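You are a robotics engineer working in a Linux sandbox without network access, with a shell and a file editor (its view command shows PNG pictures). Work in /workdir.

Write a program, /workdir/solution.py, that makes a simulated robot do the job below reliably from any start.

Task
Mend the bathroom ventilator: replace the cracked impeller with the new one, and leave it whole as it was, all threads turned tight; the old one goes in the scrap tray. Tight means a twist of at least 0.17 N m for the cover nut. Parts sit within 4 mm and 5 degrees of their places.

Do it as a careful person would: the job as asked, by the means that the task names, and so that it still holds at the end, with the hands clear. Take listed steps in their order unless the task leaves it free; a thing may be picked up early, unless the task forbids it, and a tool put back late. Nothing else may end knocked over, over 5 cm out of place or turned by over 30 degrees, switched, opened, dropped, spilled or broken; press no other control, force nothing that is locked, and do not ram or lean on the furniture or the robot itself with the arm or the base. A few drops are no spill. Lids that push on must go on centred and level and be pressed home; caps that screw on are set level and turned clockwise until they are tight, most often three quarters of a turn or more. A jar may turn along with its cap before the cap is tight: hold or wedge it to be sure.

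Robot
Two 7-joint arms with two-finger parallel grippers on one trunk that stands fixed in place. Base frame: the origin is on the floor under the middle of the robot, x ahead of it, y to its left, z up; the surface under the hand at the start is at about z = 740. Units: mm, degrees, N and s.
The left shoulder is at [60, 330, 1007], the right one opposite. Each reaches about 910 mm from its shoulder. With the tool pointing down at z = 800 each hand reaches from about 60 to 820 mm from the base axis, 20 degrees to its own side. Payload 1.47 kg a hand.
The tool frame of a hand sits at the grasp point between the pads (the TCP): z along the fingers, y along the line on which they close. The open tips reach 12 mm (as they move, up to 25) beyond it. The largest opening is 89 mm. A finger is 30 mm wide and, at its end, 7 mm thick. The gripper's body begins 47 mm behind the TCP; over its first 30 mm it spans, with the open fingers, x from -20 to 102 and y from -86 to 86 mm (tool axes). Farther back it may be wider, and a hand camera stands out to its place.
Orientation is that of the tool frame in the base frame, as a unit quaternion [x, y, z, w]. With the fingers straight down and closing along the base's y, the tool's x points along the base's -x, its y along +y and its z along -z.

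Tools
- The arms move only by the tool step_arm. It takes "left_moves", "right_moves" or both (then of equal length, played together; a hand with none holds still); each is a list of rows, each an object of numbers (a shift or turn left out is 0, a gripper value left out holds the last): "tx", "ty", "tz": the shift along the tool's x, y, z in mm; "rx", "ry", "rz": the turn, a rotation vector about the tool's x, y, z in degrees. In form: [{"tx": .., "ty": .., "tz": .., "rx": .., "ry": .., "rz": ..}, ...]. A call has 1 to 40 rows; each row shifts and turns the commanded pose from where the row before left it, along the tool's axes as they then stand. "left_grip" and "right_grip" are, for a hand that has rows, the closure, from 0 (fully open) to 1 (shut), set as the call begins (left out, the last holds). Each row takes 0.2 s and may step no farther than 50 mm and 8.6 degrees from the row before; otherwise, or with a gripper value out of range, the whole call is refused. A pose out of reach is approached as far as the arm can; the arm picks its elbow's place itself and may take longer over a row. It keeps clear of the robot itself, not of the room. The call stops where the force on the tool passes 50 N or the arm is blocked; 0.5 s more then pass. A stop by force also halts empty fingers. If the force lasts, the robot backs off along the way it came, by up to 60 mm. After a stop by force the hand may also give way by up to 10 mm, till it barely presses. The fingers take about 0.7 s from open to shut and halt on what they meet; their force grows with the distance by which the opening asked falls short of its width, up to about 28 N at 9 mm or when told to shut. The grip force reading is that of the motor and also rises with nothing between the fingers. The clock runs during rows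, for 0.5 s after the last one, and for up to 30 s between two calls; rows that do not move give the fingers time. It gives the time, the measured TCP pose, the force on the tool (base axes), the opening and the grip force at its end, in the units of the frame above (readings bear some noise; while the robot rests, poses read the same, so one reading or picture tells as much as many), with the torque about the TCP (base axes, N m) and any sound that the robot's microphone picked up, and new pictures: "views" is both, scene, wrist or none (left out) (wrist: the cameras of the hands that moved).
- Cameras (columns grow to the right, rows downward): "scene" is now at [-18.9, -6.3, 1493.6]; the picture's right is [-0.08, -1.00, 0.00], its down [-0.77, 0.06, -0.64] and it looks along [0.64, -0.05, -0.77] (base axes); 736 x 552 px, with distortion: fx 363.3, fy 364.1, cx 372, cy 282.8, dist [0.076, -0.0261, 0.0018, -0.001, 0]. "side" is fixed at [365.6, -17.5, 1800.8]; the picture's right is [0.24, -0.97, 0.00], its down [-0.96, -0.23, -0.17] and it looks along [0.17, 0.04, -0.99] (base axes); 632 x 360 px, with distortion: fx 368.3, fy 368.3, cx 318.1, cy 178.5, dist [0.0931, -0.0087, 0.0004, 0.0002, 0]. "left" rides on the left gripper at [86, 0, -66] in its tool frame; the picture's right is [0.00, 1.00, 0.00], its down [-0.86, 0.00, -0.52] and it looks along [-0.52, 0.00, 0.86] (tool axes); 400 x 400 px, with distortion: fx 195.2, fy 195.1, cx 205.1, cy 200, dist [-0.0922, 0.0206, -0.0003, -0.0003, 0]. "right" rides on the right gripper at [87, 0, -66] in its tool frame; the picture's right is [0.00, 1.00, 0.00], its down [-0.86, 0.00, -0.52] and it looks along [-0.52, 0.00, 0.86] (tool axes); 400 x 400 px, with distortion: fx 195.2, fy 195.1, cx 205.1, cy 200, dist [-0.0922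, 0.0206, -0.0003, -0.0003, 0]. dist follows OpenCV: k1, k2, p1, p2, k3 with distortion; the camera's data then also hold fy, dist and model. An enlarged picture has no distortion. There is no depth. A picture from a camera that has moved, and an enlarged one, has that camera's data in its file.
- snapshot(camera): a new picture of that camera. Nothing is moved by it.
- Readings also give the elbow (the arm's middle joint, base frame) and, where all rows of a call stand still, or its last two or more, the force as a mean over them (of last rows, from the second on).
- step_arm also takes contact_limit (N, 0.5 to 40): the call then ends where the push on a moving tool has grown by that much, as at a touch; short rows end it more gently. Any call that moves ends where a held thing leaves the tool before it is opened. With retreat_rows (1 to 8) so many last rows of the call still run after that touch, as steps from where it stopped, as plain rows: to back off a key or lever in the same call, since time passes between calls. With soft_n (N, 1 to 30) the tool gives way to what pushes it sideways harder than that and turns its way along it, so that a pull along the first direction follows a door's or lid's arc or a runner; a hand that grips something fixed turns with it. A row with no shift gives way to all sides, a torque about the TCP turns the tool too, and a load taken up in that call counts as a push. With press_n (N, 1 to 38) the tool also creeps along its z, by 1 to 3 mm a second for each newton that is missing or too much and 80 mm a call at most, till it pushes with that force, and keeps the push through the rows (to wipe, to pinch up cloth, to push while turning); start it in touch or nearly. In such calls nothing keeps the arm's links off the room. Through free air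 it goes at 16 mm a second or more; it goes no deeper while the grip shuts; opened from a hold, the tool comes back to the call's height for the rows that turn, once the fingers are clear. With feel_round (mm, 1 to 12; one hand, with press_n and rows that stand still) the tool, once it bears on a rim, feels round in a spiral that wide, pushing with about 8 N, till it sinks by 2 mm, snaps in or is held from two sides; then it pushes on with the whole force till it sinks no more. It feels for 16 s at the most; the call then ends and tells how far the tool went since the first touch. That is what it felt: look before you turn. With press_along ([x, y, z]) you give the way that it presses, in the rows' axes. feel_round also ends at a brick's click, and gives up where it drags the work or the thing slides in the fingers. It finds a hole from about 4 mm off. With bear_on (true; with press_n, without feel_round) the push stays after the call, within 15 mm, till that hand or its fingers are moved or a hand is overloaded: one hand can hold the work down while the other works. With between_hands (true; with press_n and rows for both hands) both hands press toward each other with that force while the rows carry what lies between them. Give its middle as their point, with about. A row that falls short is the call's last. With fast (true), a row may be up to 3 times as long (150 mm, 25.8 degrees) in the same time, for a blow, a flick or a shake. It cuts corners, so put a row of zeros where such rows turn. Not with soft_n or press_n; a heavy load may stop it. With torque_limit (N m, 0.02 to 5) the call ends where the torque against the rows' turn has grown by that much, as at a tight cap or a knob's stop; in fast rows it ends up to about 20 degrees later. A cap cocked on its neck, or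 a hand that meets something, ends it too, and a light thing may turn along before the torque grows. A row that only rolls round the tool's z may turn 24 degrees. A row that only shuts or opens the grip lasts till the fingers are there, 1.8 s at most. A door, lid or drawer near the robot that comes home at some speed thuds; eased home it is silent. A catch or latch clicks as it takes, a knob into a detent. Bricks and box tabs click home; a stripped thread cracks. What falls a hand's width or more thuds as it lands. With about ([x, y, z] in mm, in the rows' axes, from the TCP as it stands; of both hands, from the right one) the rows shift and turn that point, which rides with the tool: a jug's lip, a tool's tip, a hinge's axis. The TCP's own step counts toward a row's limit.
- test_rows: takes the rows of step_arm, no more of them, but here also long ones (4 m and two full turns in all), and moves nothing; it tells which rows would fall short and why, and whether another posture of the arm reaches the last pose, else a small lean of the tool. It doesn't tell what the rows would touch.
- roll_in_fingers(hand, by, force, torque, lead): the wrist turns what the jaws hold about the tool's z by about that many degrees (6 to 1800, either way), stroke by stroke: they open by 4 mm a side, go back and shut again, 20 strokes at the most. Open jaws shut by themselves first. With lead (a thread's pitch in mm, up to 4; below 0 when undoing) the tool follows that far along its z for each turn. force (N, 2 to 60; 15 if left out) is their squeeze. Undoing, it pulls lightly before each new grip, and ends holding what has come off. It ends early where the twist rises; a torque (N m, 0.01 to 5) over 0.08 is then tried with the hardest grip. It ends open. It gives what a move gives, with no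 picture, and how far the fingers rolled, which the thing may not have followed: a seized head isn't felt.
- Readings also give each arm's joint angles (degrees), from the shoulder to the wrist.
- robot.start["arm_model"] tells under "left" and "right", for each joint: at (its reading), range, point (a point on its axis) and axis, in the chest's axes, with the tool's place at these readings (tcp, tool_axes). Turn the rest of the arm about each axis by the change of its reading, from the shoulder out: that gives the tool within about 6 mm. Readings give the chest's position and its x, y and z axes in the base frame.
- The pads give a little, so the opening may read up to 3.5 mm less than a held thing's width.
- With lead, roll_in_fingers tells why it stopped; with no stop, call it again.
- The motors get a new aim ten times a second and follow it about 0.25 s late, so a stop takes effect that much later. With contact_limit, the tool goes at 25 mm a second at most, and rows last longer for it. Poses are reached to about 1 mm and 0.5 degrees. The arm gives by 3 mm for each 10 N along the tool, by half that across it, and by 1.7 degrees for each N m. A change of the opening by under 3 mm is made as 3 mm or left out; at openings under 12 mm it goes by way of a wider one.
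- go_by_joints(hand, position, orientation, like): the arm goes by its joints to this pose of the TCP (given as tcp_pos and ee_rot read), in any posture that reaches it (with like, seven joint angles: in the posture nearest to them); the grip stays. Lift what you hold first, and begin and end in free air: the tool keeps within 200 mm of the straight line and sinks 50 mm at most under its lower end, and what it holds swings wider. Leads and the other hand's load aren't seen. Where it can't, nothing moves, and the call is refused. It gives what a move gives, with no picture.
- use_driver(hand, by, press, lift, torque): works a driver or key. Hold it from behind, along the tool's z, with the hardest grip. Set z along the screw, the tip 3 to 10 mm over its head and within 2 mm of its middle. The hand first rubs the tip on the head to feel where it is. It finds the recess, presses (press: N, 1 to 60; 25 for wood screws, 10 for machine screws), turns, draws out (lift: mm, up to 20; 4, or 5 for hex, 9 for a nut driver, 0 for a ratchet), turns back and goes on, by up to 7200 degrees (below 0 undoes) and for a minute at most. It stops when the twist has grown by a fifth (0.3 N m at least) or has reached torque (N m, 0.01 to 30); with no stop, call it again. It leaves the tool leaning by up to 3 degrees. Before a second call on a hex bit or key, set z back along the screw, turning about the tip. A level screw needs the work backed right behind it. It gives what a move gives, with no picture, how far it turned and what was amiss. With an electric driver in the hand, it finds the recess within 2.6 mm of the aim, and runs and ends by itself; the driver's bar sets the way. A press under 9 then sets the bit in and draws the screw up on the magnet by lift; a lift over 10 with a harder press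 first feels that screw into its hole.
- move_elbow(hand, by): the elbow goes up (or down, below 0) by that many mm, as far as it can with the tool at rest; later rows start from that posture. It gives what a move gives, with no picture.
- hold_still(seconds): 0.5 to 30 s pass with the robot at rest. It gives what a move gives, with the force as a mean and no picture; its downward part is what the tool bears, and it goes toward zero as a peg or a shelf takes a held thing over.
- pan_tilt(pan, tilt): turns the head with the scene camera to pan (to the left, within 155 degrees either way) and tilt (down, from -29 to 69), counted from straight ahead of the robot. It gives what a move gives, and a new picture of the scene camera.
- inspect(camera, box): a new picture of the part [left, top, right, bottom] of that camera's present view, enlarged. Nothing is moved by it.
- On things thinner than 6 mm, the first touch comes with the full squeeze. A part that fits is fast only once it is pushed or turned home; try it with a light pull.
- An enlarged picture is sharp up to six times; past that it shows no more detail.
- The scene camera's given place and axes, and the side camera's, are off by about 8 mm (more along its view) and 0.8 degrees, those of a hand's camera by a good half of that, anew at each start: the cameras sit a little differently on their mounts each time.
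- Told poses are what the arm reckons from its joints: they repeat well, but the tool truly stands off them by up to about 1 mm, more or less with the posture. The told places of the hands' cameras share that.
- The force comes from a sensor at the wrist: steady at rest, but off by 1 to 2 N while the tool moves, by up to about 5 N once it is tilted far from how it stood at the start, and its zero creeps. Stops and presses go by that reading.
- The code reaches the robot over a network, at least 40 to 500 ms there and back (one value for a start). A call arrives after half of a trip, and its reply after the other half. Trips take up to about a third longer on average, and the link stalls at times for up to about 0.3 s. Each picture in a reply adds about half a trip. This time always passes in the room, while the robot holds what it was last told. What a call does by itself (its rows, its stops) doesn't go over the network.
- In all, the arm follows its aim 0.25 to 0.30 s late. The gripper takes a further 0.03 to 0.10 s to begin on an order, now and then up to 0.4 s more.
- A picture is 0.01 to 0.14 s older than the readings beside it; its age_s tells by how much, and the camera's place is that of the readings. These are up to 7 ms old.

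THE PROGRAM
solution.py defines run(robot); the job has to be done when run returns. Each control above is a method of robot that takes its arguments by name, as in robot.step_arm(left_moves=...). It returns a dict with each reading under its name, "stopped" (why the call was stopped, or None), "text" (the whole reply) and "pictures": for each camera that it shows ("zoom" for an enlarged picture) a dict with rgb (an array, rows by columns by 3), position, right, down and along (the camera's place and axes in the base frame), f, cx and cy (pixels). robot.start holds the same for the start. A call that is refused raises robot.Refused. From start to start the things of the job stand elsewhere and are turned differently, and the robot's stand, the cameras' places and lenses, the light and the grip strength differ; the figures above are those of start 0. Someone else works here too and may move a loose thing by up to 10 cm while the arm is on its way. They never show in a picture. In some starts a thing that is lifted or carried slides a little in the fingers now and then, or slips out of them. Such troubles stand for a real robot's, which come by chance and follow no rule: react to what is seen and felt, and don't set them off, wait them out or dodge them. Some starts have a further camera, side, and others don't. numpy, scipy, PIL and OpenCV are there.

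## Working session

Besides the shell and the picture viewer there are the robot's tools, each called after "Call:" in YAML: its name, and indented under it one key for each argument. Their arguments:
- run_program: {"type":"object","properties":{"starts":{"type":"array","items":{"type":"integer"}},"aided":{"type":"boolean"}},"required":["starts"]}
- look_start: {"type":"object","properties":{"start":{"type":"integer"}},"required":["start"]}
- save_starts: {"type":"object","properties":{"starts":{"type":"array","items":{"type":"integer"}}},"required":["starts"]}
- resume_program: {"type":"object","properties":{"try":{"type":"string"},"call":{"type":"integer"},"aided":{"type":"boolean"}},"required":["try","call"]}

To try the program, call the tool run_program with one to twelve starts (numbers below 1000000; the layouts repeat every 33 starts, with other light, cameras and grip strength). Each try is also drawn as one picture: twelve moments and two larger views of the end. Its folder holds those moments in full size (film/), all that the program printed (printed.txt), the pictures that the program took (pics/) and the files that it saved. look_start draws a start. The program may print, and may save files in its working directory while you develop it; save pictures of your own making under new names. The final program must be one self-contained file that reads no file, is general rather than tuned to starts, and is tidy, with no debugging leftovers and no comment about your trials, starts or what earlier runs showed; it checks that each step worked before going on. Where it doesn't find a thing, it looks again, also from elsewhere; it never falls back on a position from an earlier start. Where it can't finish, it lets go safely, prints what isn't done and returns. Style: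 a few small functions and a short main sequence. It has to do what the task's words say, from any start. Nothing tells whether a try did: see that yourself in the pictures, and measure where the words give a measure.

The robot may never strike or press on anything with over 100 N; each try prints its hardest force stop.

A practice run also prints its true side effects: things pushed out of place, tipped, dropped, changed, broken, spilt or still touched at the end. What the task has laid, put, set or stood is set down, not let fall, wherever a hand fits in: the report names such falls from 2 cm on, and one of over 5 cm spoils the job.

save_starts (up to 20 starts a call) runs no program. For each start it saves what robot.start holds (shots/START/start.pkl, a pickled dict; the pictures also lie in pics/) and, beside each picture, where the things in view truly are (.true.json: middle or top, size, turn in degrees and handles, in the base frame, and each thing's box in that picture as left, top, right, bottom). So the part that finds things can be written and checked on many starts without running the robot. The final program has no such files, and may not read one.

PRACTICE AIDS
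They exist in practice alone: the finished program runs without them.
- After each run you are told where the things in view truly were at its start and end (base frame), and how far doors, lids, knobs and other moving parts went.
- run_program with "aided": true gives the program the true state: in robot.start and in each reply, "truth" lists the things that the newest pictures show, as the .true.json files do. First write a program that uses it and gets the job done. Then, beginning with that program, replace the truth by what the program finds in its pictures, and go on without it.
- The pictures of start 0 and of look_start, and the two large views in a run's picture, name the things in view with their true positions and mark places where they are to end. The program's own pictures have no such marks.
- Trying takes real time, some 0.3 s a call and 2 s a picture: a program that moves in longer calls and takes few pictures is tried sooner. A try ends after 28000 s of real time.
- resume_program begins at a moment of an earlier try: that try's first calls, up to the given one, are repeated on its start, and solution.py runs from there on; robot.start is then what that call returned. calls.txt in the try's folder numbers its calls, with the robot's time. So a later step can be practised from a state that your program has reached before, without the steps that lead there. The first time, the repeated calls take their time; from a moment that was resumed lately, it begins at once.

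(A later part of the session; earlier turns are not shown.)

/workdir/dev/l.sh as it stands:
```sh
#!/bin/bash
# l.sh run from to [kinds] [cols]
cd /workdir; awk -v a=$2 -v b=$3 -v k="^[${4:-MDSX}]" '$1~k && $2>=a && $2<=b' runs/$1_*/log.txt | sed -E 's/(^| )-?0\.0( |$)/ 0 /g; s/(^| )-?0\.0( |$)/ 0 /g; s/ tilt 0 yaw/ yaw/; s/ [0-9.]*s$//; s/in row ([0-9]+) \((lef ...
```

```bash
cd /workdir && dev/l.sh 017 0 500 SXC; dev/l.sh 017 150 300 MDSX 210
```

```text
S 0 survey [] real 0
C 0.20 -1.86 1.07 0.27 0.05 -0.19 645.14 139.95 809.00 -89.92 0.00 0.00
S 15 take_off ['near cover nut'] real 38
S 65 take_off ['far cover nut'] real 226
S 115 take_off ['cover'] real 404
S 132 take_off ['dust filter'] real 442
S 149 take_off ['inlet ring'] real 471
S 166 take_off ['spinner cap'] real 504
S 190 scrap ['cracked impeller'] real 567
S 212 put_on ['new impeller'] real 614
S 232 put_on ['spinner cap'] real 665
S 248 press_home ['spinner cap'] real 695
S 254 put_on ['inlet ring'] real 706
S 270 put_on ['dust filter'] real 735
X 277 the fingers missed the dust filter
S 297 put_on ['cover'] real 769
X 311 the cover did not go into its seat
S 320 put_on ['near cover nut'] real 805
S 336 tighten ['near cover nut'] real 830
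X 388 the near cover nut does not follow its thread
S 406 put_on ['far cover nut'] real 992
X 422 the far cover nut did not go into its seat
X 429 the far cover nut did not go into its seat
X 436 the far cover nut did not go into its seat
X 443 the far cover nut did not go into its seat
S 443 stand_clear [] real 1051
M 150 293 l free_place/travel @ 431.6 284.8 1089.7 -162.5 0.1 -0.2 |e 2.3 0.2 -0.3 -0.5 |F 0.1 -0.2 -0.3 |T -0.03 |w 35.6 |q 39 -22 -25  
M 152 296 l sight/travel @ 639.2 190.2 900.2 -89.8 0.4 -0.2 |e -0.1 0.7 1.2 0.2 |F 0.1 0 -0.2 |T -0.02 |w 35.6 |q 35 29 -27  
D 153 housing 0.97 639.4 134.6 749.0 -2.4 0 0 |d 0.1 0.1 0 0 0 0 |free 0 -0.1 0.1 0 0 -0.2 |true 639 129 807 yaw -92.0 err 0.4 5.6 -28.0
M 154 299 l locate/travel @ 640.0 134.2 853.6 -92.3 -0.2 0 |e 0.6 -0.4 -1.4 0.2 |F 0.1 0 -0.1 |T -0.02 |w 32.8 |q 41 25 -25  
D 155 inlet ring 0.82 639.3 135.1 805.0 -92.4 0 0 |d -0.1 0.4 0 0 0 0 |free -0.2 -0.2 0.3 0 0.2 0.1 |true 639 135 814 yaw -92.0 err 0.3 0.1 0
M 156 300 l straddle/travel @ 639.5 135.2 823.0 -92.4 0 0 |e 0.2 0.1 0 0 |F 0 -0.1 -0.2 |T -0.03 |w 32.8 |q 40 27 -24  
M 157 302 l straddle/lower @ 639.1 134.9 805.0 -92.3 -0.2 0 |e -0.2 -0.1 0 0.2 |F 0.1 0.1 -0.2 |T -0.02 |w 32.8 |q 42 29 -25  
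M 158 304 l pick_up/grasp @ 639.1 135.1 805.1 -92.6 0.1 0.1 |e -0.2 0.1 0.1 -0.2 |F 0 -0.1 -0.1 |T 0.00 |w 17.3 |q 41 29 -24  
M 159 306 l pick_up/lift @ 639.0 135.2 831.1 -92.6 0.1 0.1 |e -0.3 0.2 1.1 -0.2 |F 0.1 -0.2 -0.5 |T -0.02 |w 17.3 |q 42 27 -25  
M 160 307 l pick_up/lift @ 639.4 135.6 882.4 -92.6 0 0 |e 0.1 0.5 -1.6 -0.2 |F 0 0.3 -0.8 |T -0.01 |w 17.3 |q 42 23 -25  
M 161 310 l set_down/travel @ 346.4 327.2 784.8 -89.8 0.1 0.1 |e -0.9 -1.4 0.8 0.2 |F -0.1 -0.3 -0.5 |T -0.02 |w 17.3 |q 26 -36 -34  
D 162 inlet ring 0.82 346.5 327.4 784.8 -89.8 0.1 0.1 |d 0 0.2 0 0 0 0 |free -0.2 -0.1 0.1 0 0.2 0.2 |true 346 327 794 yaw -90.0 err 0.5 0.4 -0.2
M 163 311 l set_down/check_hold @ 348.2 328.3 784.0 -89.8 0.1 0.2 |e 0.8 -0.3 0 0.2 |F 0.1 -0.1 -0.3 |T -0.01 |w 17.3 |q 27 -35 -34  
M 164 315 l set_down/lower @ 347.4 328.8 740.2 -90.2 -0.1 0.1 |e 0 0.3 11.2 -0.2 |F 0.1 0.1 0.4 |T -0.02 |w 17.3 |q 28 -21 -38 r16 force   
M 165 316 l set_down/release @ 347.1 328.8 739.7 -90.2 0 -0.5 |e -0.3 0 -0.5 0 |F 0.1 0.2 -0.4 |T -0.01 |w 33.1 |q 29 -21 -38  
M 166 318 l set_down/release @ 346.8 329.0 790.3 -90.2 0 -0.3 |e -0.6 0.2 0.2 0 |F -0.3 -0.1 -0.4 |T -0.01 |w 33.1 |q 26 -36 -33  
S 166 take_off ['spinner cap'] real 504
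M 167 321 l free_place/travel @ 429.5 284.2 1090.3 -162.1 -0.1 0.1 |e 0.1 -0.5 0.3 -0.1 |F -0.1 0.1 -0.2 |T -0.03 |w 33.1 |q 59 -28 -39  
M 169 327 l sight/travel @ 601.1 97.2 897.2 45.4 0.1 0 |e 0.6 1.5 -1.8 0.4 |F 0.3 0.1 -0.8 |T -0.02 |w 33.1 |q 54 30 -38  
D 170 housing 0.95 639.2 134.4 749.0 -2.4 0 0 |d -0.2 -0.2 0 0 0 0 |free -0.1 0.1 -0.1 0 -0.2 0.2 |true 639 129 807 yaw -92.0 err 0.2 5.4 -28.0
M 171 329 l locate/travel @ 639.1 133.3 847.7 42.1 0 0.3 |e -0.1 -1.2 0.7 -0.5 |F 0.2 -0.1 0.3 |T -0.02 |w 38.3 |q 46 38 -37  
D 172 spinner cap 0.85 639.1 133.5 797.0 42.6 0 0 |d -0.1 -1.0 0 0 0 0 |free 0.4 0.4 0.9 0 0 0 |true 639 135 806 yaw -92.0 err 0.1 -1.5 -0.2
M 173 331 l straddle/travel @ 638.5 132.1 818.0 42.6 0 -0.3 |e -0.6 -1.4 0.5 0 |F 0.3 0.1 -0.1 |T -0.02 |w 38.3 |q 46 40 -35  
M 174 334 l straddle/lower @ 638.9 134.7 796.4 42.6 0.2 0.2 |e -0.2 1.2 -0.6 0 |F 0.3 0.1 0.1 |T -0.02 |w 38.3 |q 46 42 -35  
M 175 334 l pick_up/grasp @ 638.9 134.4 796.5 42.6 0 0.1 |e -0.2 0.9 -0.5 0 |F 0.6 1.6 -0.1 |T -0.03 |w 22.0 |q 45 42 -34  
M 176 338 r pull_off/travel @ 523.1 22.3 889.3 132.5 0.1 -38.1 |e -0.2 0 0.3 -0.1 |F 0.1 -0.2 0 |T 0.04 |w 0 |q 26 8 15  
M 177 340 r pick_up/pull_off @ 593.0 92.5 823.6 132.5 0.1 -38.1 |e -0.3 0.2 -0.4 -0.1 |F 0 -0.1 -0.1 |T 0.02 |w 0 |q 36 31 6  
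M 178 342 r pull_off/lower @ 594.1 92.9 812.0 132.5 0.1 -38.1 |e 0.8 0.6 9.0 -0.1 |F 0.3 -0.2 0.6 |T 0.05 |w 0 |q 34 33 7 r7 force   
M 179 343 r pick_up/pull_off @ 594.1 93.0 811.8 132.9 -0.1 -40.1 |e 0 0.1 -0.2 0.4 |F -2.6 -0.3 23.7 |T 0.01 |w 0 |q 31 34 11  
M 180 347 l pick_up/pull_off @ 638.0 134.0 832.3 42.7 0 0 |e -1.1 0.5 0.3 0.1 |F 0.2 0.1 -0.2 |T -0.02 |w 22.0 |q 46 38 -36  ['heard: pop']
M 181 349 r pick_up/pull_off @ 588.3 86.0 834.3 132.9 -0.2 -37.9 |e -5.8 -6.9 -27.8 0.5 |F -0.1 -0.8 -0.4 |T 0.06 |w 0 |q 34 29 6  
M 182 352 r pick_up/pull_off @ 328.7 -278.1 1000.5 134.7 0.1 -0.5 |e -1.3 1.9 0.5 -0.3 |F 0 -0.6 0.7 |T 0.01 |w 0 |q 12 -42 -1  
M 183 354 l pick_up/lift @ 639.2 134.1 856.6 42.6 0 0 |e 0.1 0.6 -0.4 0 |F 0.2 -0.1 -0.6 |T -0.03 |w 22.0 |q 46 37 -36  
M 184 355 l pick_up/lift @ 638.5 134.0 883.8 42.6 0 0.1 |e -0.6 0.5 -0.2 0 |F 0.1 0 -0.1 |T -0.01 |w 22.0 |q 46 35 -36  
M 185 358 l set_down/travel @ 381.3 85.8 783.7 45.0 0 0 |e -0.1 -0.8 -0.3 0 |F 0.2 0.4 -0.3 |T -0.01 |w 22.0 |q 74 4 -36  
D 186 spinner cap 0.80 381.2 84.6 783.7 45.0 0 0 |d -0.1 -1.2 0 0 0 0 |free -0.5 -0.5 -1.0 0 0.8 -0.1 |true 381 86 793 yaw -90.0 err 0.2 -1.4 -0.6
M 187 359 l set_down/check_hold @ 382.5 86.5 784.0 45.1 0 -0.1 |e 1.1 -0.1 0 0.1 |F 0 0 -0.4 |T -0.02 |w 22.0 |q 73 4 -36  
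M 188 363 l set_down/lower @ 380.9 86.4 739.1 45.0 0 -0.1 |e -0.5 -0.2 10.1 0 |F -0.1 0.4 -0.2 |T -0.03 |w 22.0 |q 70 12 -32 r16 force   
M 189 364 l set_down/release @ 381.0 86.3 739.1 45.0 0 -0.1 |e 0.1 -0.1 0 0 |F 0.2 0.2 0.1 |T -0.03 |w 38.0 |q 70 12 -32  
M 190 365 l set_down/release @ 380.7 87.5 789.4 45.0 0 -0.1 |e -0.2 1.1 0.3 0 |F 0.2 0 -0.3 |T -0.03 |w 38.0 |q 72 3 -35  
S 190 scrap ['cracked impeller'] real 567
M 191 372 l guesses/travel @ 561.1 117.2 1060.3 -173.2 0.2 -0.1 |e 1.1 -2.8 0.3 -0.5 |F 0.6 0 0.1 |T -0.02 |w 38.0 |q 57 18 -42  
D 192 scrap tray 0.94 536.5 -114.1 749.0 4.5 0 0 |d -23.5 -234.1 0 4.5 0 0 |free -0.2 -3.5 -3.1 -0.1 -0.9 -2.7 
D 192 scrap tray 0.94 536.5 -118.0 745.3 4.5 -0.5 -2.8 |d -23.5 -238.0 5.3 4.5 -0.5 -2.8 |free -0.1 0.1 0.2 0 -0.3 0 
M 193 378 l sight/travel @ 600.4 96.4 899.0 45.0 0 0.1 |e 0.1 0.9 0 0 |F 0.1 0.2 0 |T -0.02 |w 38.0 |q 72 48 -72  
D 194 housing 0.95 638.5 134.9 749.0 -2.2 0 0 |d -0.7 0.5 0 0.2 0 0 |free -0.1 0.1 -0.3 0 -0.2 0.2 |true 638 129 807 yaw -92.0 err 0.5 5.9 -28.0
M 195 380 l locate/travel @ 638.5 135.7 820.8 42.8 0.1 -0.3 |e 0 0.8 -0.2 0.1 |F 0.1 0.3 -0.2 |T -0.02 |w 46.1 |q 63 54 -66  
D 196 cracked impeller 0.75 638.9 133.9 771.0 42.8 0 0 |d 0.3 -1.0 0 0 0 0 |free 0.1 0.2 0.4 0 0 0.1 |true 639 136 784 yaw -92.0 err -0.1 -2.1 0
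M 197 382 l straddle/travel @ 638.7 133.6 788.0 42.8 0 0.4 |e -0.1 -0.3 0 0.1 |F 0 0 -0.1 |T -0.03 |w 46.1 |q 62 56 -63  
M 198 384 l straddle/lower @ 639.0 133.6 771.0 42.7 0 -0.3 |e 0.2 -0.3 0 0 |F 0 0 -0.1 |T -0.03 |w 46.1 |q 62 57 -62  
M 199 385 l pick_up/grasp @ 639.0 133.8 771.8 42.8 -0.3 0 |e 0.1 -0.2 0.8 0.1 |F -0.7 0.1 2.1 |T -0.02 |w 30.1 |q 62 57 -62  
M 200 387 l pick_up/lift @ 639.1 134.0 796.3 42.8 -0.1 0 |e 0.3 0.1 0.3 0.1 |F 0.1 0.2 -0.6 |T -0.03 |w 30.1 |q 62 56 -64  
M 201 388 l pick_up/lift @ 638.4 134.5 884.5 42.8 -0.1 0 |e -0.4 0.6 0.5 0.1 |F 0 0 -0.7 |T -0.01 |w 30.1 |q 63 50 -69  
M 202 391 l sight/travel @ 470.4 -53.3 898.4 -43.1 0.1 0.1 |e -0.2 -0.6 -0.6 -0.1 |F 0.3 0.4 -0.8 |T -0.02 |w 30.1 |q 93 33 -62  
D 203 scrap tray 0.94 538.0 -115.5 747.2 4.6 0 6.4 |d 1.6 -1.4 -1.8 0.1 0 6.4 |free 0.1 0 0 0.1 0.1 0 |true 538 -115 762 yaw 95.0 err 0.2 -1.9 -1.9
M 204 394 l set_down/travel @ 539.0 -115.9 787.4 -43.0 0.2 0.1 |e 1.0 -0.4 -0.6 0 |F 0.2 0.3 -0.3 |T 0.00 |w 30.1 |q 73 56 -48  
D 205 cracked impeller 0.69 537.9 -116.8 787.4 -43.0 0.2 0.1 |d -1.1 -0.9 0 0 0 0 |free -0.8 0.9 -1.3 0 0 0.1 |true 539 -115 799 yaw -179.0 err -1.1 -1.8 1.4
M 206 395 l set_down/check_hold @ 536.6 -115.0 787.8 -43.0 -0.3 -0.4 |e -1.4 0.5 -0.2 0 |F 0 0.6 -0.6 |T -0.03 |w 30.1 |q 73 56 -48  
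M 207 398 l set_down/lower @ 538.9 -115.5 753.9 -42.9 0.1 0 |e 0.8 0 20.9 0.1 |F 0.6 0.3 0.2 |T 0.00 |w 30.1 |q 72 58 -46 r13 force   
M 208 399 l set_down/release @ 538.8 -115.4 753.9 -42.9 0.1 0 |e -0.1 0.1 0 0 |F 0.4 0.4 -0.2 |T -0.01 |w 46.1 |q 72 58 -46  
M 209 401 l set_down/release @ 538.7 -115.7 804.1 -42.9 0.1 0 |e -0.2 -0.2 0.2 0 |F 0.3 0.1 -0.2 |T -0.03 |w 46.1 |q 72 54 -48  
M 210 403 l sight/travel @ 497.4 -78.3 899.6 -42.9 0.3 0 |e -0.4 -0.3 0.6 0.1 |F 0.6 0.4 -0.5 |T -0.02 |w 46.1 |q 83 38 -56  
D 211 scrap tray 0.96 539.3 -115.9 745.0 4.7 -0.3 0.2 |d 1.3 -0.4 -2.1 0.1 -0.3 -6.1 |free 0 0 0 0 0 0 |true 538 -115 762 yaw 95.0 err 1.4 -0.9 -4.0
D 212 cracked impeller 0.97 539.7 -114.6 753.9 -42.9 0.1 0 |d 0.8 0.8 0 0 0 0 |free 0.1 0.1 -0.3 0 0 0.3 |true 541 -114 766 yaw -179.0 err -1.4 -0.6 0.9
S 212 put_on ['new impeller'] real 614
M 213 407 l square_up/travel @ 420.4 218.4 1051.4 -160.3 -0.2 -0.5 |e 0.4 -1.6 1.4 -0.3 |F 0.1 0 -0.8 |T -0.02 |w 46.1 |q 90 -39 -51  
M 215 412 l guesses/travel @ 559.7 121.0 1061.2 -172.5 -0.3 -0.3 |e -0.3 1.0 1.2 0.2 |F 0.6 0.1 -0.5 |T -0.02 |w 46.1 |q 22 13 1  
D 216 new impeller 0.93 475.9 87.3 749.0 45.0 0 0 |d -84.1 -32.7 0 0 0 0 |free 0.1 -0.3 1.2 0 -0.3 -0.7 |true 477 88 762 yaw 172.0 err -1.1 -0.7 0
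D 216 new impeller 0.94 475.9 86.7 740.0 45.0 0 0 |d -84.1 -33.3 0 0 0 0 |free 0.1 0.5 10.9 0 -0.2 -0.6 |true 477 88 762 yaw 172.0 err -1.1 -1.3 -9.0
M 217 416 l locate/travel @ 475.7 84.8 789.0 -163.4 0.4 0.2 |e -0.2 -1.8 -1.0 0 |F 0.4 0.1 -0.2 |T -0.03 |w 46.1 |q 25 14 5  
D 218 new impeller 0.93 476.5 88.4 749.4 -163.5 0 0 |d 0.6 1.7 9.4 0 0 0 |free 0 0 0 0 0 0 |true 477 88 762 yaw 172.0 err -0.5 0.4 0.4
M 219 417 l straddle/travel @ 475.9 88.2 767.1 -163.4 0.1 -0.1 |e -0.6 -0.2 0.7 0 |F 0.4 0.2 -0.1 |T -0.02 |w 46.1 |q 25 16 5  
M 220 419 l straddle/lower @ 477.8 88.5 749.7 -163.4 -0.4 -0.1 |e 1.3 0.2 0.3 0 |F 0.5 0.2 -0.3 |T -0.02 |w 46.1 |q 26 18 5  
M 221 420 l pick_up/grasp @ 476.5 87.9 749.5 -163.6 0 0.3 |e 0 -0.5 0.1 -0.1 |F 0 -1.2 1.9 |T -0.06 |w 28.1 |q 25 18 5  
M 222 422 l pick_up/lift @ 476.6 88.7 774.1 -163.4 0.2 0.4 |e 0.1 0.3 -0.3 0 |F 0.4 0.5 -0.8 |T -0.02 |w 28.1 |q 24 15 6  
M 223 424 l pick_up/lift @ 475.4 87.2 884.9 -163.4 -0.1 0 |e -1.1 -1.1 0.9 0 |F 0.2 0.5 -0.5 |T -0.03 |w 28.1 |q 24 5 7  
M 224 429 l sight/travel @ 598.4 97.9 899.0 42.7 0.4 0.3 |e 0.3 0.4 0 0 |F 0.5 0.1 -0.5 |T -0.03 |w 28.1 |q 37 25 -17  
D 225 housing 0.97 638.9 134.8 749.0 -2.2 0 0 |d 0.3 -0.1 0 0.1 0 0 |free -0.2 0.1 0.2 0 -0.2 0.2 |true 638 129 807 yaw -92.0 err 0.9 5.8 -28.0
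M 226 431 l put_on/travel @ 638.9 134.6 815.5 42.6 0 -0.1 |e 0.1 -0.2 -0.5 -0.2 |F 0.4 0.1 -0.6 |T -0.01 |w 28.1 |q 31 34 -16  
D 227 new impeller 0.81 639.2 134.4 815.5 42.6 0 -0.1 |d 0.3 -0.2 0 0 0 0 |free -0.3 -0.2 -0.3 0 0 0.1 |true 637 135 828 yaw 18.0 err 2.2 -0.6 0.5
M 228 432 l put_on/check_hold @ 638.6 134.2 816.6 43.1 0 0 |e -0.2 -0.6 0.6 0.3 |F 0.2 0.3 -0.6 |T -0.01 |w 28.1 |q 32 34 -16  
M 229 436 l put_on/lower @ 638.9 134.5 771.3 43.1 0 0 |e 0.1 -0.3 5.3 0.3 |F 0.6 -1.0 0.8 |T -0.03 |w 28.1 |q 31 38 -15 r16 force   
M 230 438 l put_on/release @ 638.8 135.4 771.5 42.6 0 0 |e -0.1 0.9 0.2 -0.5 |F 0.6 0.3 -0.5 |T -0.02 |w 43.9 |q 31 38 -15  
M 231 439 l put_on/release @ 638.4 135.1 821.6 42.6 0 0 |e -0.5 0.6 0.3 -0.5 |F 0.4 0.1 -0.6 |T -0.02 |w 43.9 |q 31 34 -16  
D 232 new impeller 0.83 639.0 134.1 771.0 42.8 0 0 |d 0.2 -0.7 0 0 0 0 |free 0.2 0.3 0.6 0 0 0.1 |true 637 135 784 yaw 19.0 err 2.0 -0.9 0
S 232 put_on ['spinner cap'] real 665
M 233 442 l locate/travel @ 381.8 85.8 790.8 45.0 0 0.3 |e 0.9 -0.7 0.8 0 |F 0.5 0 0 |T -0.02 |w 38.0 |q 45 3 -8  
D 234 spinner cap 0.80 381.0 87.3 740.0 45.0 0 0 |d 0.1 0.8 0 0 0 0 |free -0.1 0 0 0 -0.3 0.2 |true 381 88 748 yaw -90.0 err 0 -0.7 0.8
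M 235 444 l straddle/travel @ 380.9 87.4 759.9 45.0 0 0 |e -0.1 0.1 -0.6 0 |F 0.4 0.4 -0.8 |T -0.02 |w 38.0 |q 45 7 -8  
M 236 446 l straddle/lower @ 381.1 86.9 740.7 45.1 0 -0.3 |e 0.1 -0.3 0.7 0.1 |F 0.6 0.2 -0.4 |T -0.01 |w 38.0 |q 45 10 -7  
M 237 447 l pick_up/grasp @ 380.9 87.1 740.4 45.1 0 -0.1 |e -0.1 -0.2 0.4 0.1 |F 0.4 0.4 2.1 |T -0.01 |w 22.0 |q 45 10 -7  
M 238 449 l pick_up/lift @ 381.3 87.4 764.8 45.0 -0.3 0.1 |e 0.2 0.2 -0.2 0 |F 0.5 0.4 -0.5 |T -0.02 |w 22.0 |q 44 6 -7  
M 239 450 l pick_up/lift @ 379.5 87.8 884.1 45.0 0 0.3 |e -1.5 0.5 0.1 0 |F 0.8 -0.1 -0.5 |T -0.03 |w 22.0 |q 44 -9 -6  
M 240 452 l sight/travel @ 599.1 97.3 899.7 42.9 0.2 -0.3 |e 0.6 -0.2 0.7 0.1 |F 0.4 0.3 -0.5 |T -0.03 |w 22.0 |q 37 25 -16  
D 241 housing 0.96 638.9 134.6 749.0 -2.2 0 0 |d 0 -0.2 0 0 0 0 |free -0.1 0.1 0.2 0 -0.2 0.2 |true 638 129 807 yaw -92.0 err 0.9 5.6 -28.0
M 242 454 l put_on/travel @ 639.6 133.9 843.2 42.8 0 -0.1 |e 0.7 -0.7 1.2 0 |F 0.7 0.3 -0.1 |T -0.02 |w 22.0 |q 31 33 -16  
D 243 spinner cap 0.66 640.3 134.2 843.2 42.8 0 -0.1 |d 0.7 0.2 0 0 0 0 |free -0.6 -0.4 -0.8 0 -0.3 0.3 |true 639 135 851 yaw -93.0 err 1.3 -0.8 1.0
M 244 455 l put_on/check_hold @ 638.6 135.1 841.6 42.8 -0.1 -0.1 |e -0.3 0.4 -0.4 0 |F 0.5 0.1 -0.2 |T -0.02 |w 22.0 |q 31 33 -16  
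M 245 459 l put_on/lower @ 639.1 134.1 799.0 42.8 0 -0.1 |e 0.2 -0.6 7.0 0 |F 1.4 0.5 0.1 |T -0.02 |w 22.0 |q 31 36 -15 r16 force   
M 246 460 l put_on/release @ 639.0 134.2 798.9 42.8 0 -0.1 |e -0.1 0.1 -0.1 0 |F 0.3 0.6 -0.2 |T -0.02 |w 38.0 |q 31 36 -15  
M 247 462 l put_on/release @ 638.0 134.3 848.4 42.7 0 -0.1 |e -1.1 0.2 -0.6 -0.1 |F 0.4 0.4 -0.4 |T -0.03 |w 38.0 |q 31 33 -16  
D 248 spinner cap 0.87 638.1 133.1 797.0 42.8 0 0 |d -0.8 -1.6 0 0 0 0 |free 0.9 0.9 2.1 0 0 0 |true 638 135 807 yaw -93.0 err 0.1 -1.9 -1.2
S 248 press_home ['spinner cap'] real 695
M 249 463 l locate/travel @ 638.8 133.5 847.6 42.8 0.3 0.2 |e 0.8 0.4 0.6 0 |F 0.6 0.3 -0.3 |T -0.02 |w 38.0 |q 31 33 -16  
D 250 spinner cap 0.85 638.1 133.3 797.0 42.8 0 0 |d 0 0.2 0 0 0 0 |free 1.0 0.9 2.2 0 0.1 0 |true 638 135 807 yaw -93.0 err 0.1 -1.7 -1.2
M 251 465 l press_home/travel @ 637.7 132.9 808.9 42.8 -0.3 0 |e -0.4 -0.4 -0.1 0 |F 0.6 0.3 -0.6 |T -0.03 |w 0 |q 30 35 -15  
M 252 467 l press_home/lower @ 638.6 132.8 798.8 42.8 -0.3 0 |e 0.5 -0.5 7.8 0 |F 0.5 0.6 0.5 |T -0.02 |w 0 |q 30 36 -15 r7 force  w 
M 253 468 l press_home @ 639.3 132.8 797.4 42.8 0.3 0 |e 0.7 0.1 -1.4 0 |F -7.4 2.9 17.8 |T -0.01 |w 0 |q 31 36 -15  ['heard: snap']
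M 254 470 l press_home @ 638.1 132.7 830.2 42.8 0.3 -0.1 |e -0.4 -0.1 -13.6 0 |F 0.8 0.4 -0.4 |T -0.03 |w 0 |q 31 33 -15  
S 254 put_on ['inlet ring'] real 706
M 255 475 l locate/travel @ 346.4 330.7 791.3 -90.2 0.2 -0.5 |e -0.9 1.9 1.3 0 |F 0.6 0.5 -0.3 |T -0.02 |w 34.0 |q 25 -36 -32  
D 256 inlet ring 0.85 347.2 329.3 740.0 -90.2 0 0 |d -0.2 0.5 0 0 0 0 |free -0.3 -0.2 0.4 0 0.1 0.2 |true 347 328 749 yaw -90.0 err 0.2 1.3 0
M 257 476 l straddle/travel @ 347.4 328.9 757.7 -90.2 0 0.2 |e 0.2 -0.4 -0.3 0 |F 0.2 0.4 -0.5 |T -0.03 |w 34.0 |q 26 -27 -34  
M 258 478 l straddle/lower @ 347.5 329.1 740.3 -90.2 0 0.2 |e 0.3 -0.2 0.3 0 |F 0.6 0.4 -0.1 |T -0.01 |w 34.0 |q 26 -21 -36  
M 259 479 l pick_up/grasp @ 347.8 329.1 740.5 -90.2 0.1 -0.1 |e 0.6 -0.2 0.5 0 |F 0.7 0 0.6 |T -0.04 |w 17.3 |q 27 -20 -36  
M 260 481 l pick_up/lift @ 346.8 329.4 764.7 -90.1 0.1 -0.2 |e -0.4 0.1 -0.3 0.1 |F 0.5 0.3 -0.7 |T -0.02 |w 17.3 |q 25 -29 -34  
M 261 483 l pick_up/lift @ 347.2 329.1 884.3 -90.2 0 0.2 |e 0 -0.2 0.3 0 |F 0.6 0.4 -0.9 |T -0.03 |w 17.3 |q 27 -51 -25  
M 262 486 l sight/travel @ 641.0 189.0 898.2 -92.3 -0.2 0.1 |e 0 -0.6 -0.8 -0.1 |F 0.5 0.4 -0.9 |T -0.01 |w 17.3 |q 39 19 -27  
D 263 housing 0.95 639.0 134.7 749.0 -2.2 0 0 |d 0.1 0.1 0 0 0 0 |free 0.3 0 0.3 0 0.4 0 |true 639 129 807 yaw -92.0 err 0 5.7 -28.0
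M 264 488 l put_on/travel @ 637.4 134.4 850.3 -92.4 -0.1 -0.4 |e -1.5 -0.3 0.3 -0.2 |F 0.6 0.5 -0.7 |T -0.03 |w 17.3 |q 42 25 -26  
D 265 inlet ring 0.81 637.0 134.6 850.3 -92.4 -0.1 -0.4 |d -0.4 0.2 0 0 0 0 |free 0.3 0.2 -0.3 0 -0.1 0 |true 637 134 859 tilt 1 yaw -92.0 err 0.1 0.6 0.3
M 266 490 l put_on/check_hold @ 639.7 134.2 850.5 -91.9 -0.1 0.1 |e 0.7 -0.5 0.5 0.3 |F 0.5 0.4 -0.8 |T -0.02 |w 17.3 |q 42 26 -26  
M 267 494 l put_on/lower @ 639.0 133.4 806.7 -92.4 0.4 0.3 |e 0.1 -1.4 6.7 -0.2 |F 0.4 0.4 0.1 |T -0.03 |w 17.3 |q 41 29 -24 r16 force   
M 268 495 l put_on/release @ 639.0 133.5 806.6 -92.4 0.4 0.1 |e -0.1 0.1 -0.1 0 |F 0.5 0.4 -0.5 |T -0.03 |w 33.1 |q 41 29 -24  
M 269 496 l put_on/release @ 639.3 134.3 857.0 -92.4 0.4 0.3 |e 0.3 0.9 0.3 0 |F 0.6 0.3 -0.8 |T -0.03 |w 33.1 |q 41 24 -24  
D 270 inlet ring 0.87 639.5 133.5 806.4 -92.2 1.4 0.7 |d 0.5 -1.2 1.4 0 1.4 0.7 |free 0 0 0 0 0 0 |true 639 133 815 tilt 1 yaw -92.0 err 0.3 0.7 0.4
S 270 put_on ['dust filter'] real 735
M 271 500 l locate/travel @ 364.5 181.5 790.2 -89.6 -0.2 -0.1 |e -0.4 -0.3 0.2 0 |F 0.4 0.3 -0.5 |T -0.03 |w 36.4 |q 49 -10 -24  
D 272 dust filter 0.83 365.6 181.6 740.0 -89.6 0 0 |d 0.8 -0.2 0 0 0 0 |free 0 -0.1 0.3 0 0.1 0.3 |true 365 182 750 yaw -89.0 err 0.6 -0.4 0
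M 273 501 l straddle/travel @ 366.8 182.0 758.0 -89.5 -0.3 0 |e 1.2 0.4 0.5 0.1 |F 0.5 0.3 -0.4 |T -0.01 |w 36.4 |q 50 -4 -24  
M 274 503 l straddle/lower @ 364.3 181.6 739.8 -89.6 0.2 0 |e -1.3 0 -0.2 0 |F 0.5 0.2 -0.4 |T -0.02 |w 36.4 |q 50 -0 -24  
M 275 504 l pick_up/grasp @ 365.8 181.6 740.2 -89.6 0.2 0 |e 0.2 0 0.2 0 |F 0.2 0.2 -0.5 |T -0.02 |w 0 |q 50 0 -24  
M 276 506 l grasp/release @ 365.8 181.6 740.2 -89.6 0.2 0 |e 0.2 0 0.2 0 |F 0.1 0.1 -0.6 |T -0.03 |w 16.0 |q 50 0 -24  
M 277 507 l grasp/release @ 366.4 181.4 780.0 -89.6 0.2 0.1 |e 0.8 -0.2 0 0 |F 0.2 0.2 -0.4 |T -0.02 |w 16.0 |q 48 -8 -24  
X 277 the fingers missed the dust filter
M 278 508 l locate/travel @ 365.8 181.9 790.3 -89.6 0.2 0.1 |e 0.2 0.3 0.3 0 |F 0.2 0.4 -0.7 |T -0.02 |w 36.0 |q 48 -10 -23  
D 279 dust filter 0.00 365.6 181.6 740.0 -89.6 0 0 |d 0 0 0 0 0 0 |free  |true 373 126 750 yaw -89.0 err -7.4 55.6 0
M 280 511 l guesses/travel @ 380.0 180.4 979.5 -175.0 0 -0.2 |e 0 -1.2 -0.5 -0.1 |F 0.2 0.2 -0.5 |T -0.01 |w 36.0 |q 66 -30 -34  
D 281 dust filter 0.91 372.4 124.9 741.1 -89.6 0.5 0 |d -7.6 -56.7 -7.9 0 0.5 0 |free 0 0 0 0 0 0 |true 373 126 750 yaw -89.0 err -0.6 -1.0 1.1
D 281 dust filter 0.91 372.6 124.8 740.0 -89.6 0 0 |d -7.4 -56.8 0 0 0 0 |free -0.2 0.1 1.0 0 0.6 0.1 |true 373 126 750 yaw -89.0 err -0.4 -1.2 0
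M 282 515 l locate/travel @ 372.5 125.1 789.8 -89.5 -0.2 -0.2 |e 0.1 0.2 -0.2 0.1 |F 0.5 0.3 -0.3 |T -0.03 |w 36.0 |q 53 -3 -20  
D 283 dust filter 0.82 372.9 125.3 740.0 -89.6 0 0 |d 0.6 0.4 0 0 0 0 |free 0 0 0 0 0 0.2 |true 373 126 750 yaw -89.0 err -0.1 -0.7 0
M 284 517 l straddle/travel @ 372.4 125.5 757.2 -89.5 -0.1 -0.1 |e -0.6 0.2 -0.3 0.1 |F 0.2 0.4 -0.6 |T -0.02 |w 36.0 |q 53 2 -20  
M 285 519 l straddle/lower @ 373.0 125.4 740.1 -89.6 -0.2 0 |e 0.1 0 0.1 0 |F 0.3 0.4 -0.4 |T -0.02 |w 36.0 |q 52 6 -19  
M 286 520 l pick_up/grasp @ 373.1 124.9 740.1 -89.6 0.3 0 |e 0.2 -0.4 0.1 0 |F 0.2 0.3 -0.3 |T -0.02 |w 20.0 |q 52 6 -19  
M 287 522 l pick_up/lift @ 372.9 125.4 765.7 -89.5 0.3 0 |e 0 0.1 0.7 0.1 |F 0 0 -0.8 |T -0.02 |w 20.0 |q 52 1 -19  
M 288 524 l pick_up/lift @ 372.4 125.3 883.4 -89.7 0 0.2 |e -0.6 0 -0.6 -0.1 |F 0.2 0.3 -1.0 |T -0.02 |w 20.0 |q 55 -16 -21  
M 289 526 l sight/travel @ 642.3 189.3 898.7 -92.4 -0.1 -0.1 |e 1.2 -0.3 -0.3 -0.2 |F 0.4 0.2 -0.6 |T -0.02 |w 20.0 |q 36 30 -29  
D 290 housing 0.97 639.1 134.6 749.0 -2.2 0 0 |d 0.1 -0.1 0 0 0 0 |free 0 0 0 0 -0.1 0 |true 639 129 807 yaw -92.0 err 0.1 5.6 -28.0
M 291 528 l put_on/travel @ 638.6 134.2 864.4 -92.3 0.1 0.1 |e -0.5 -0.4 0.4 0 |F 0 0.1 -0.7 |T -0.01 |w 20.0 |q 39 33 -26  
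D 292 dust filter 0.70 637.9 134.2 864.4 -92.3 0.1 0.1 |d -0.8 0 0 0 0 0 |free 0 0.1 0 0 -0.3 0 |true 638 134 874 yaw -92.0 err -0.1 0.2 0.4
M 293 529 l put_on/check_hold @ 639.1 134.6 864.4 -92.3 0.1 0.1 |e 0 0 0.4 0 |F 0.2 0.1 -0.4 |T -0.02 |w 20.0 |q 38 34 -26  
M 294 533 l put_on/lower @ 639.3 135.4 820.4 -92.1 0.2 0.4 |e 0.1 0.8 6.4 0.1 |F 0.1 0.5 0.5 |T -0.02 |w 20.0 |q 39 36 -26 r16 force   
M 295 534 l put_on/release @ 639.2 135.4 820.5 -92.1 -0.2 -0.2 |e -0.1 0 0.1 0 |F 0.2 0.2 -0.6 |T -0.03 |w 35.6 |q 39 37 -26  
M 296 535 l put_on/release @ 639.2 135.2 871.0 -92.1 -0.2 -0.1 |e -0.1 -0.2 0.6 0 |F 0.3 0.1 -0.4 |T -0.03 |w 35.6 |q 39 34 -27  
D 297 dust filter 0.87 639.3 135.1 820.4 -92.2 1.0 0.6 |d 0.2 0.5 1.4 0 1.0 0.6 |free 0 0 0 0 0 0 |true 639 135 830 tilt 1 yaw -92.0 err 0.2 0.3 0.4
S 297 put_on ['cover'] real 769
M 298 539 l locate/travel @ 549.6 324.8 797.5 -89.8 0.2 -0.1 |e 0.4 -1.0 -1.5 0.1 |F 0.3 0.3 -0.2 |T -0.02 |w 49.7 |q 34 14 -35  
D 299 cover 0.92 548.1 326.0 749.0 -90.0 0 0 |d -1.1 0.1 0 0 0 0 |free 0.2 -0.2 0.5 0 0.1 0.3 |true 548 326 776 yaw -90.0 err 0.1 0 0
M 300 540 l straddle/travel @ 546.9 326.2 769.3 -89.7 -0.1 -0.1 |e -1.2 0.2 0.3 0.3 |F -0.1 0.1 -0.3 |T -0.03 |w 49.7 |q 33 17 -34  
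```

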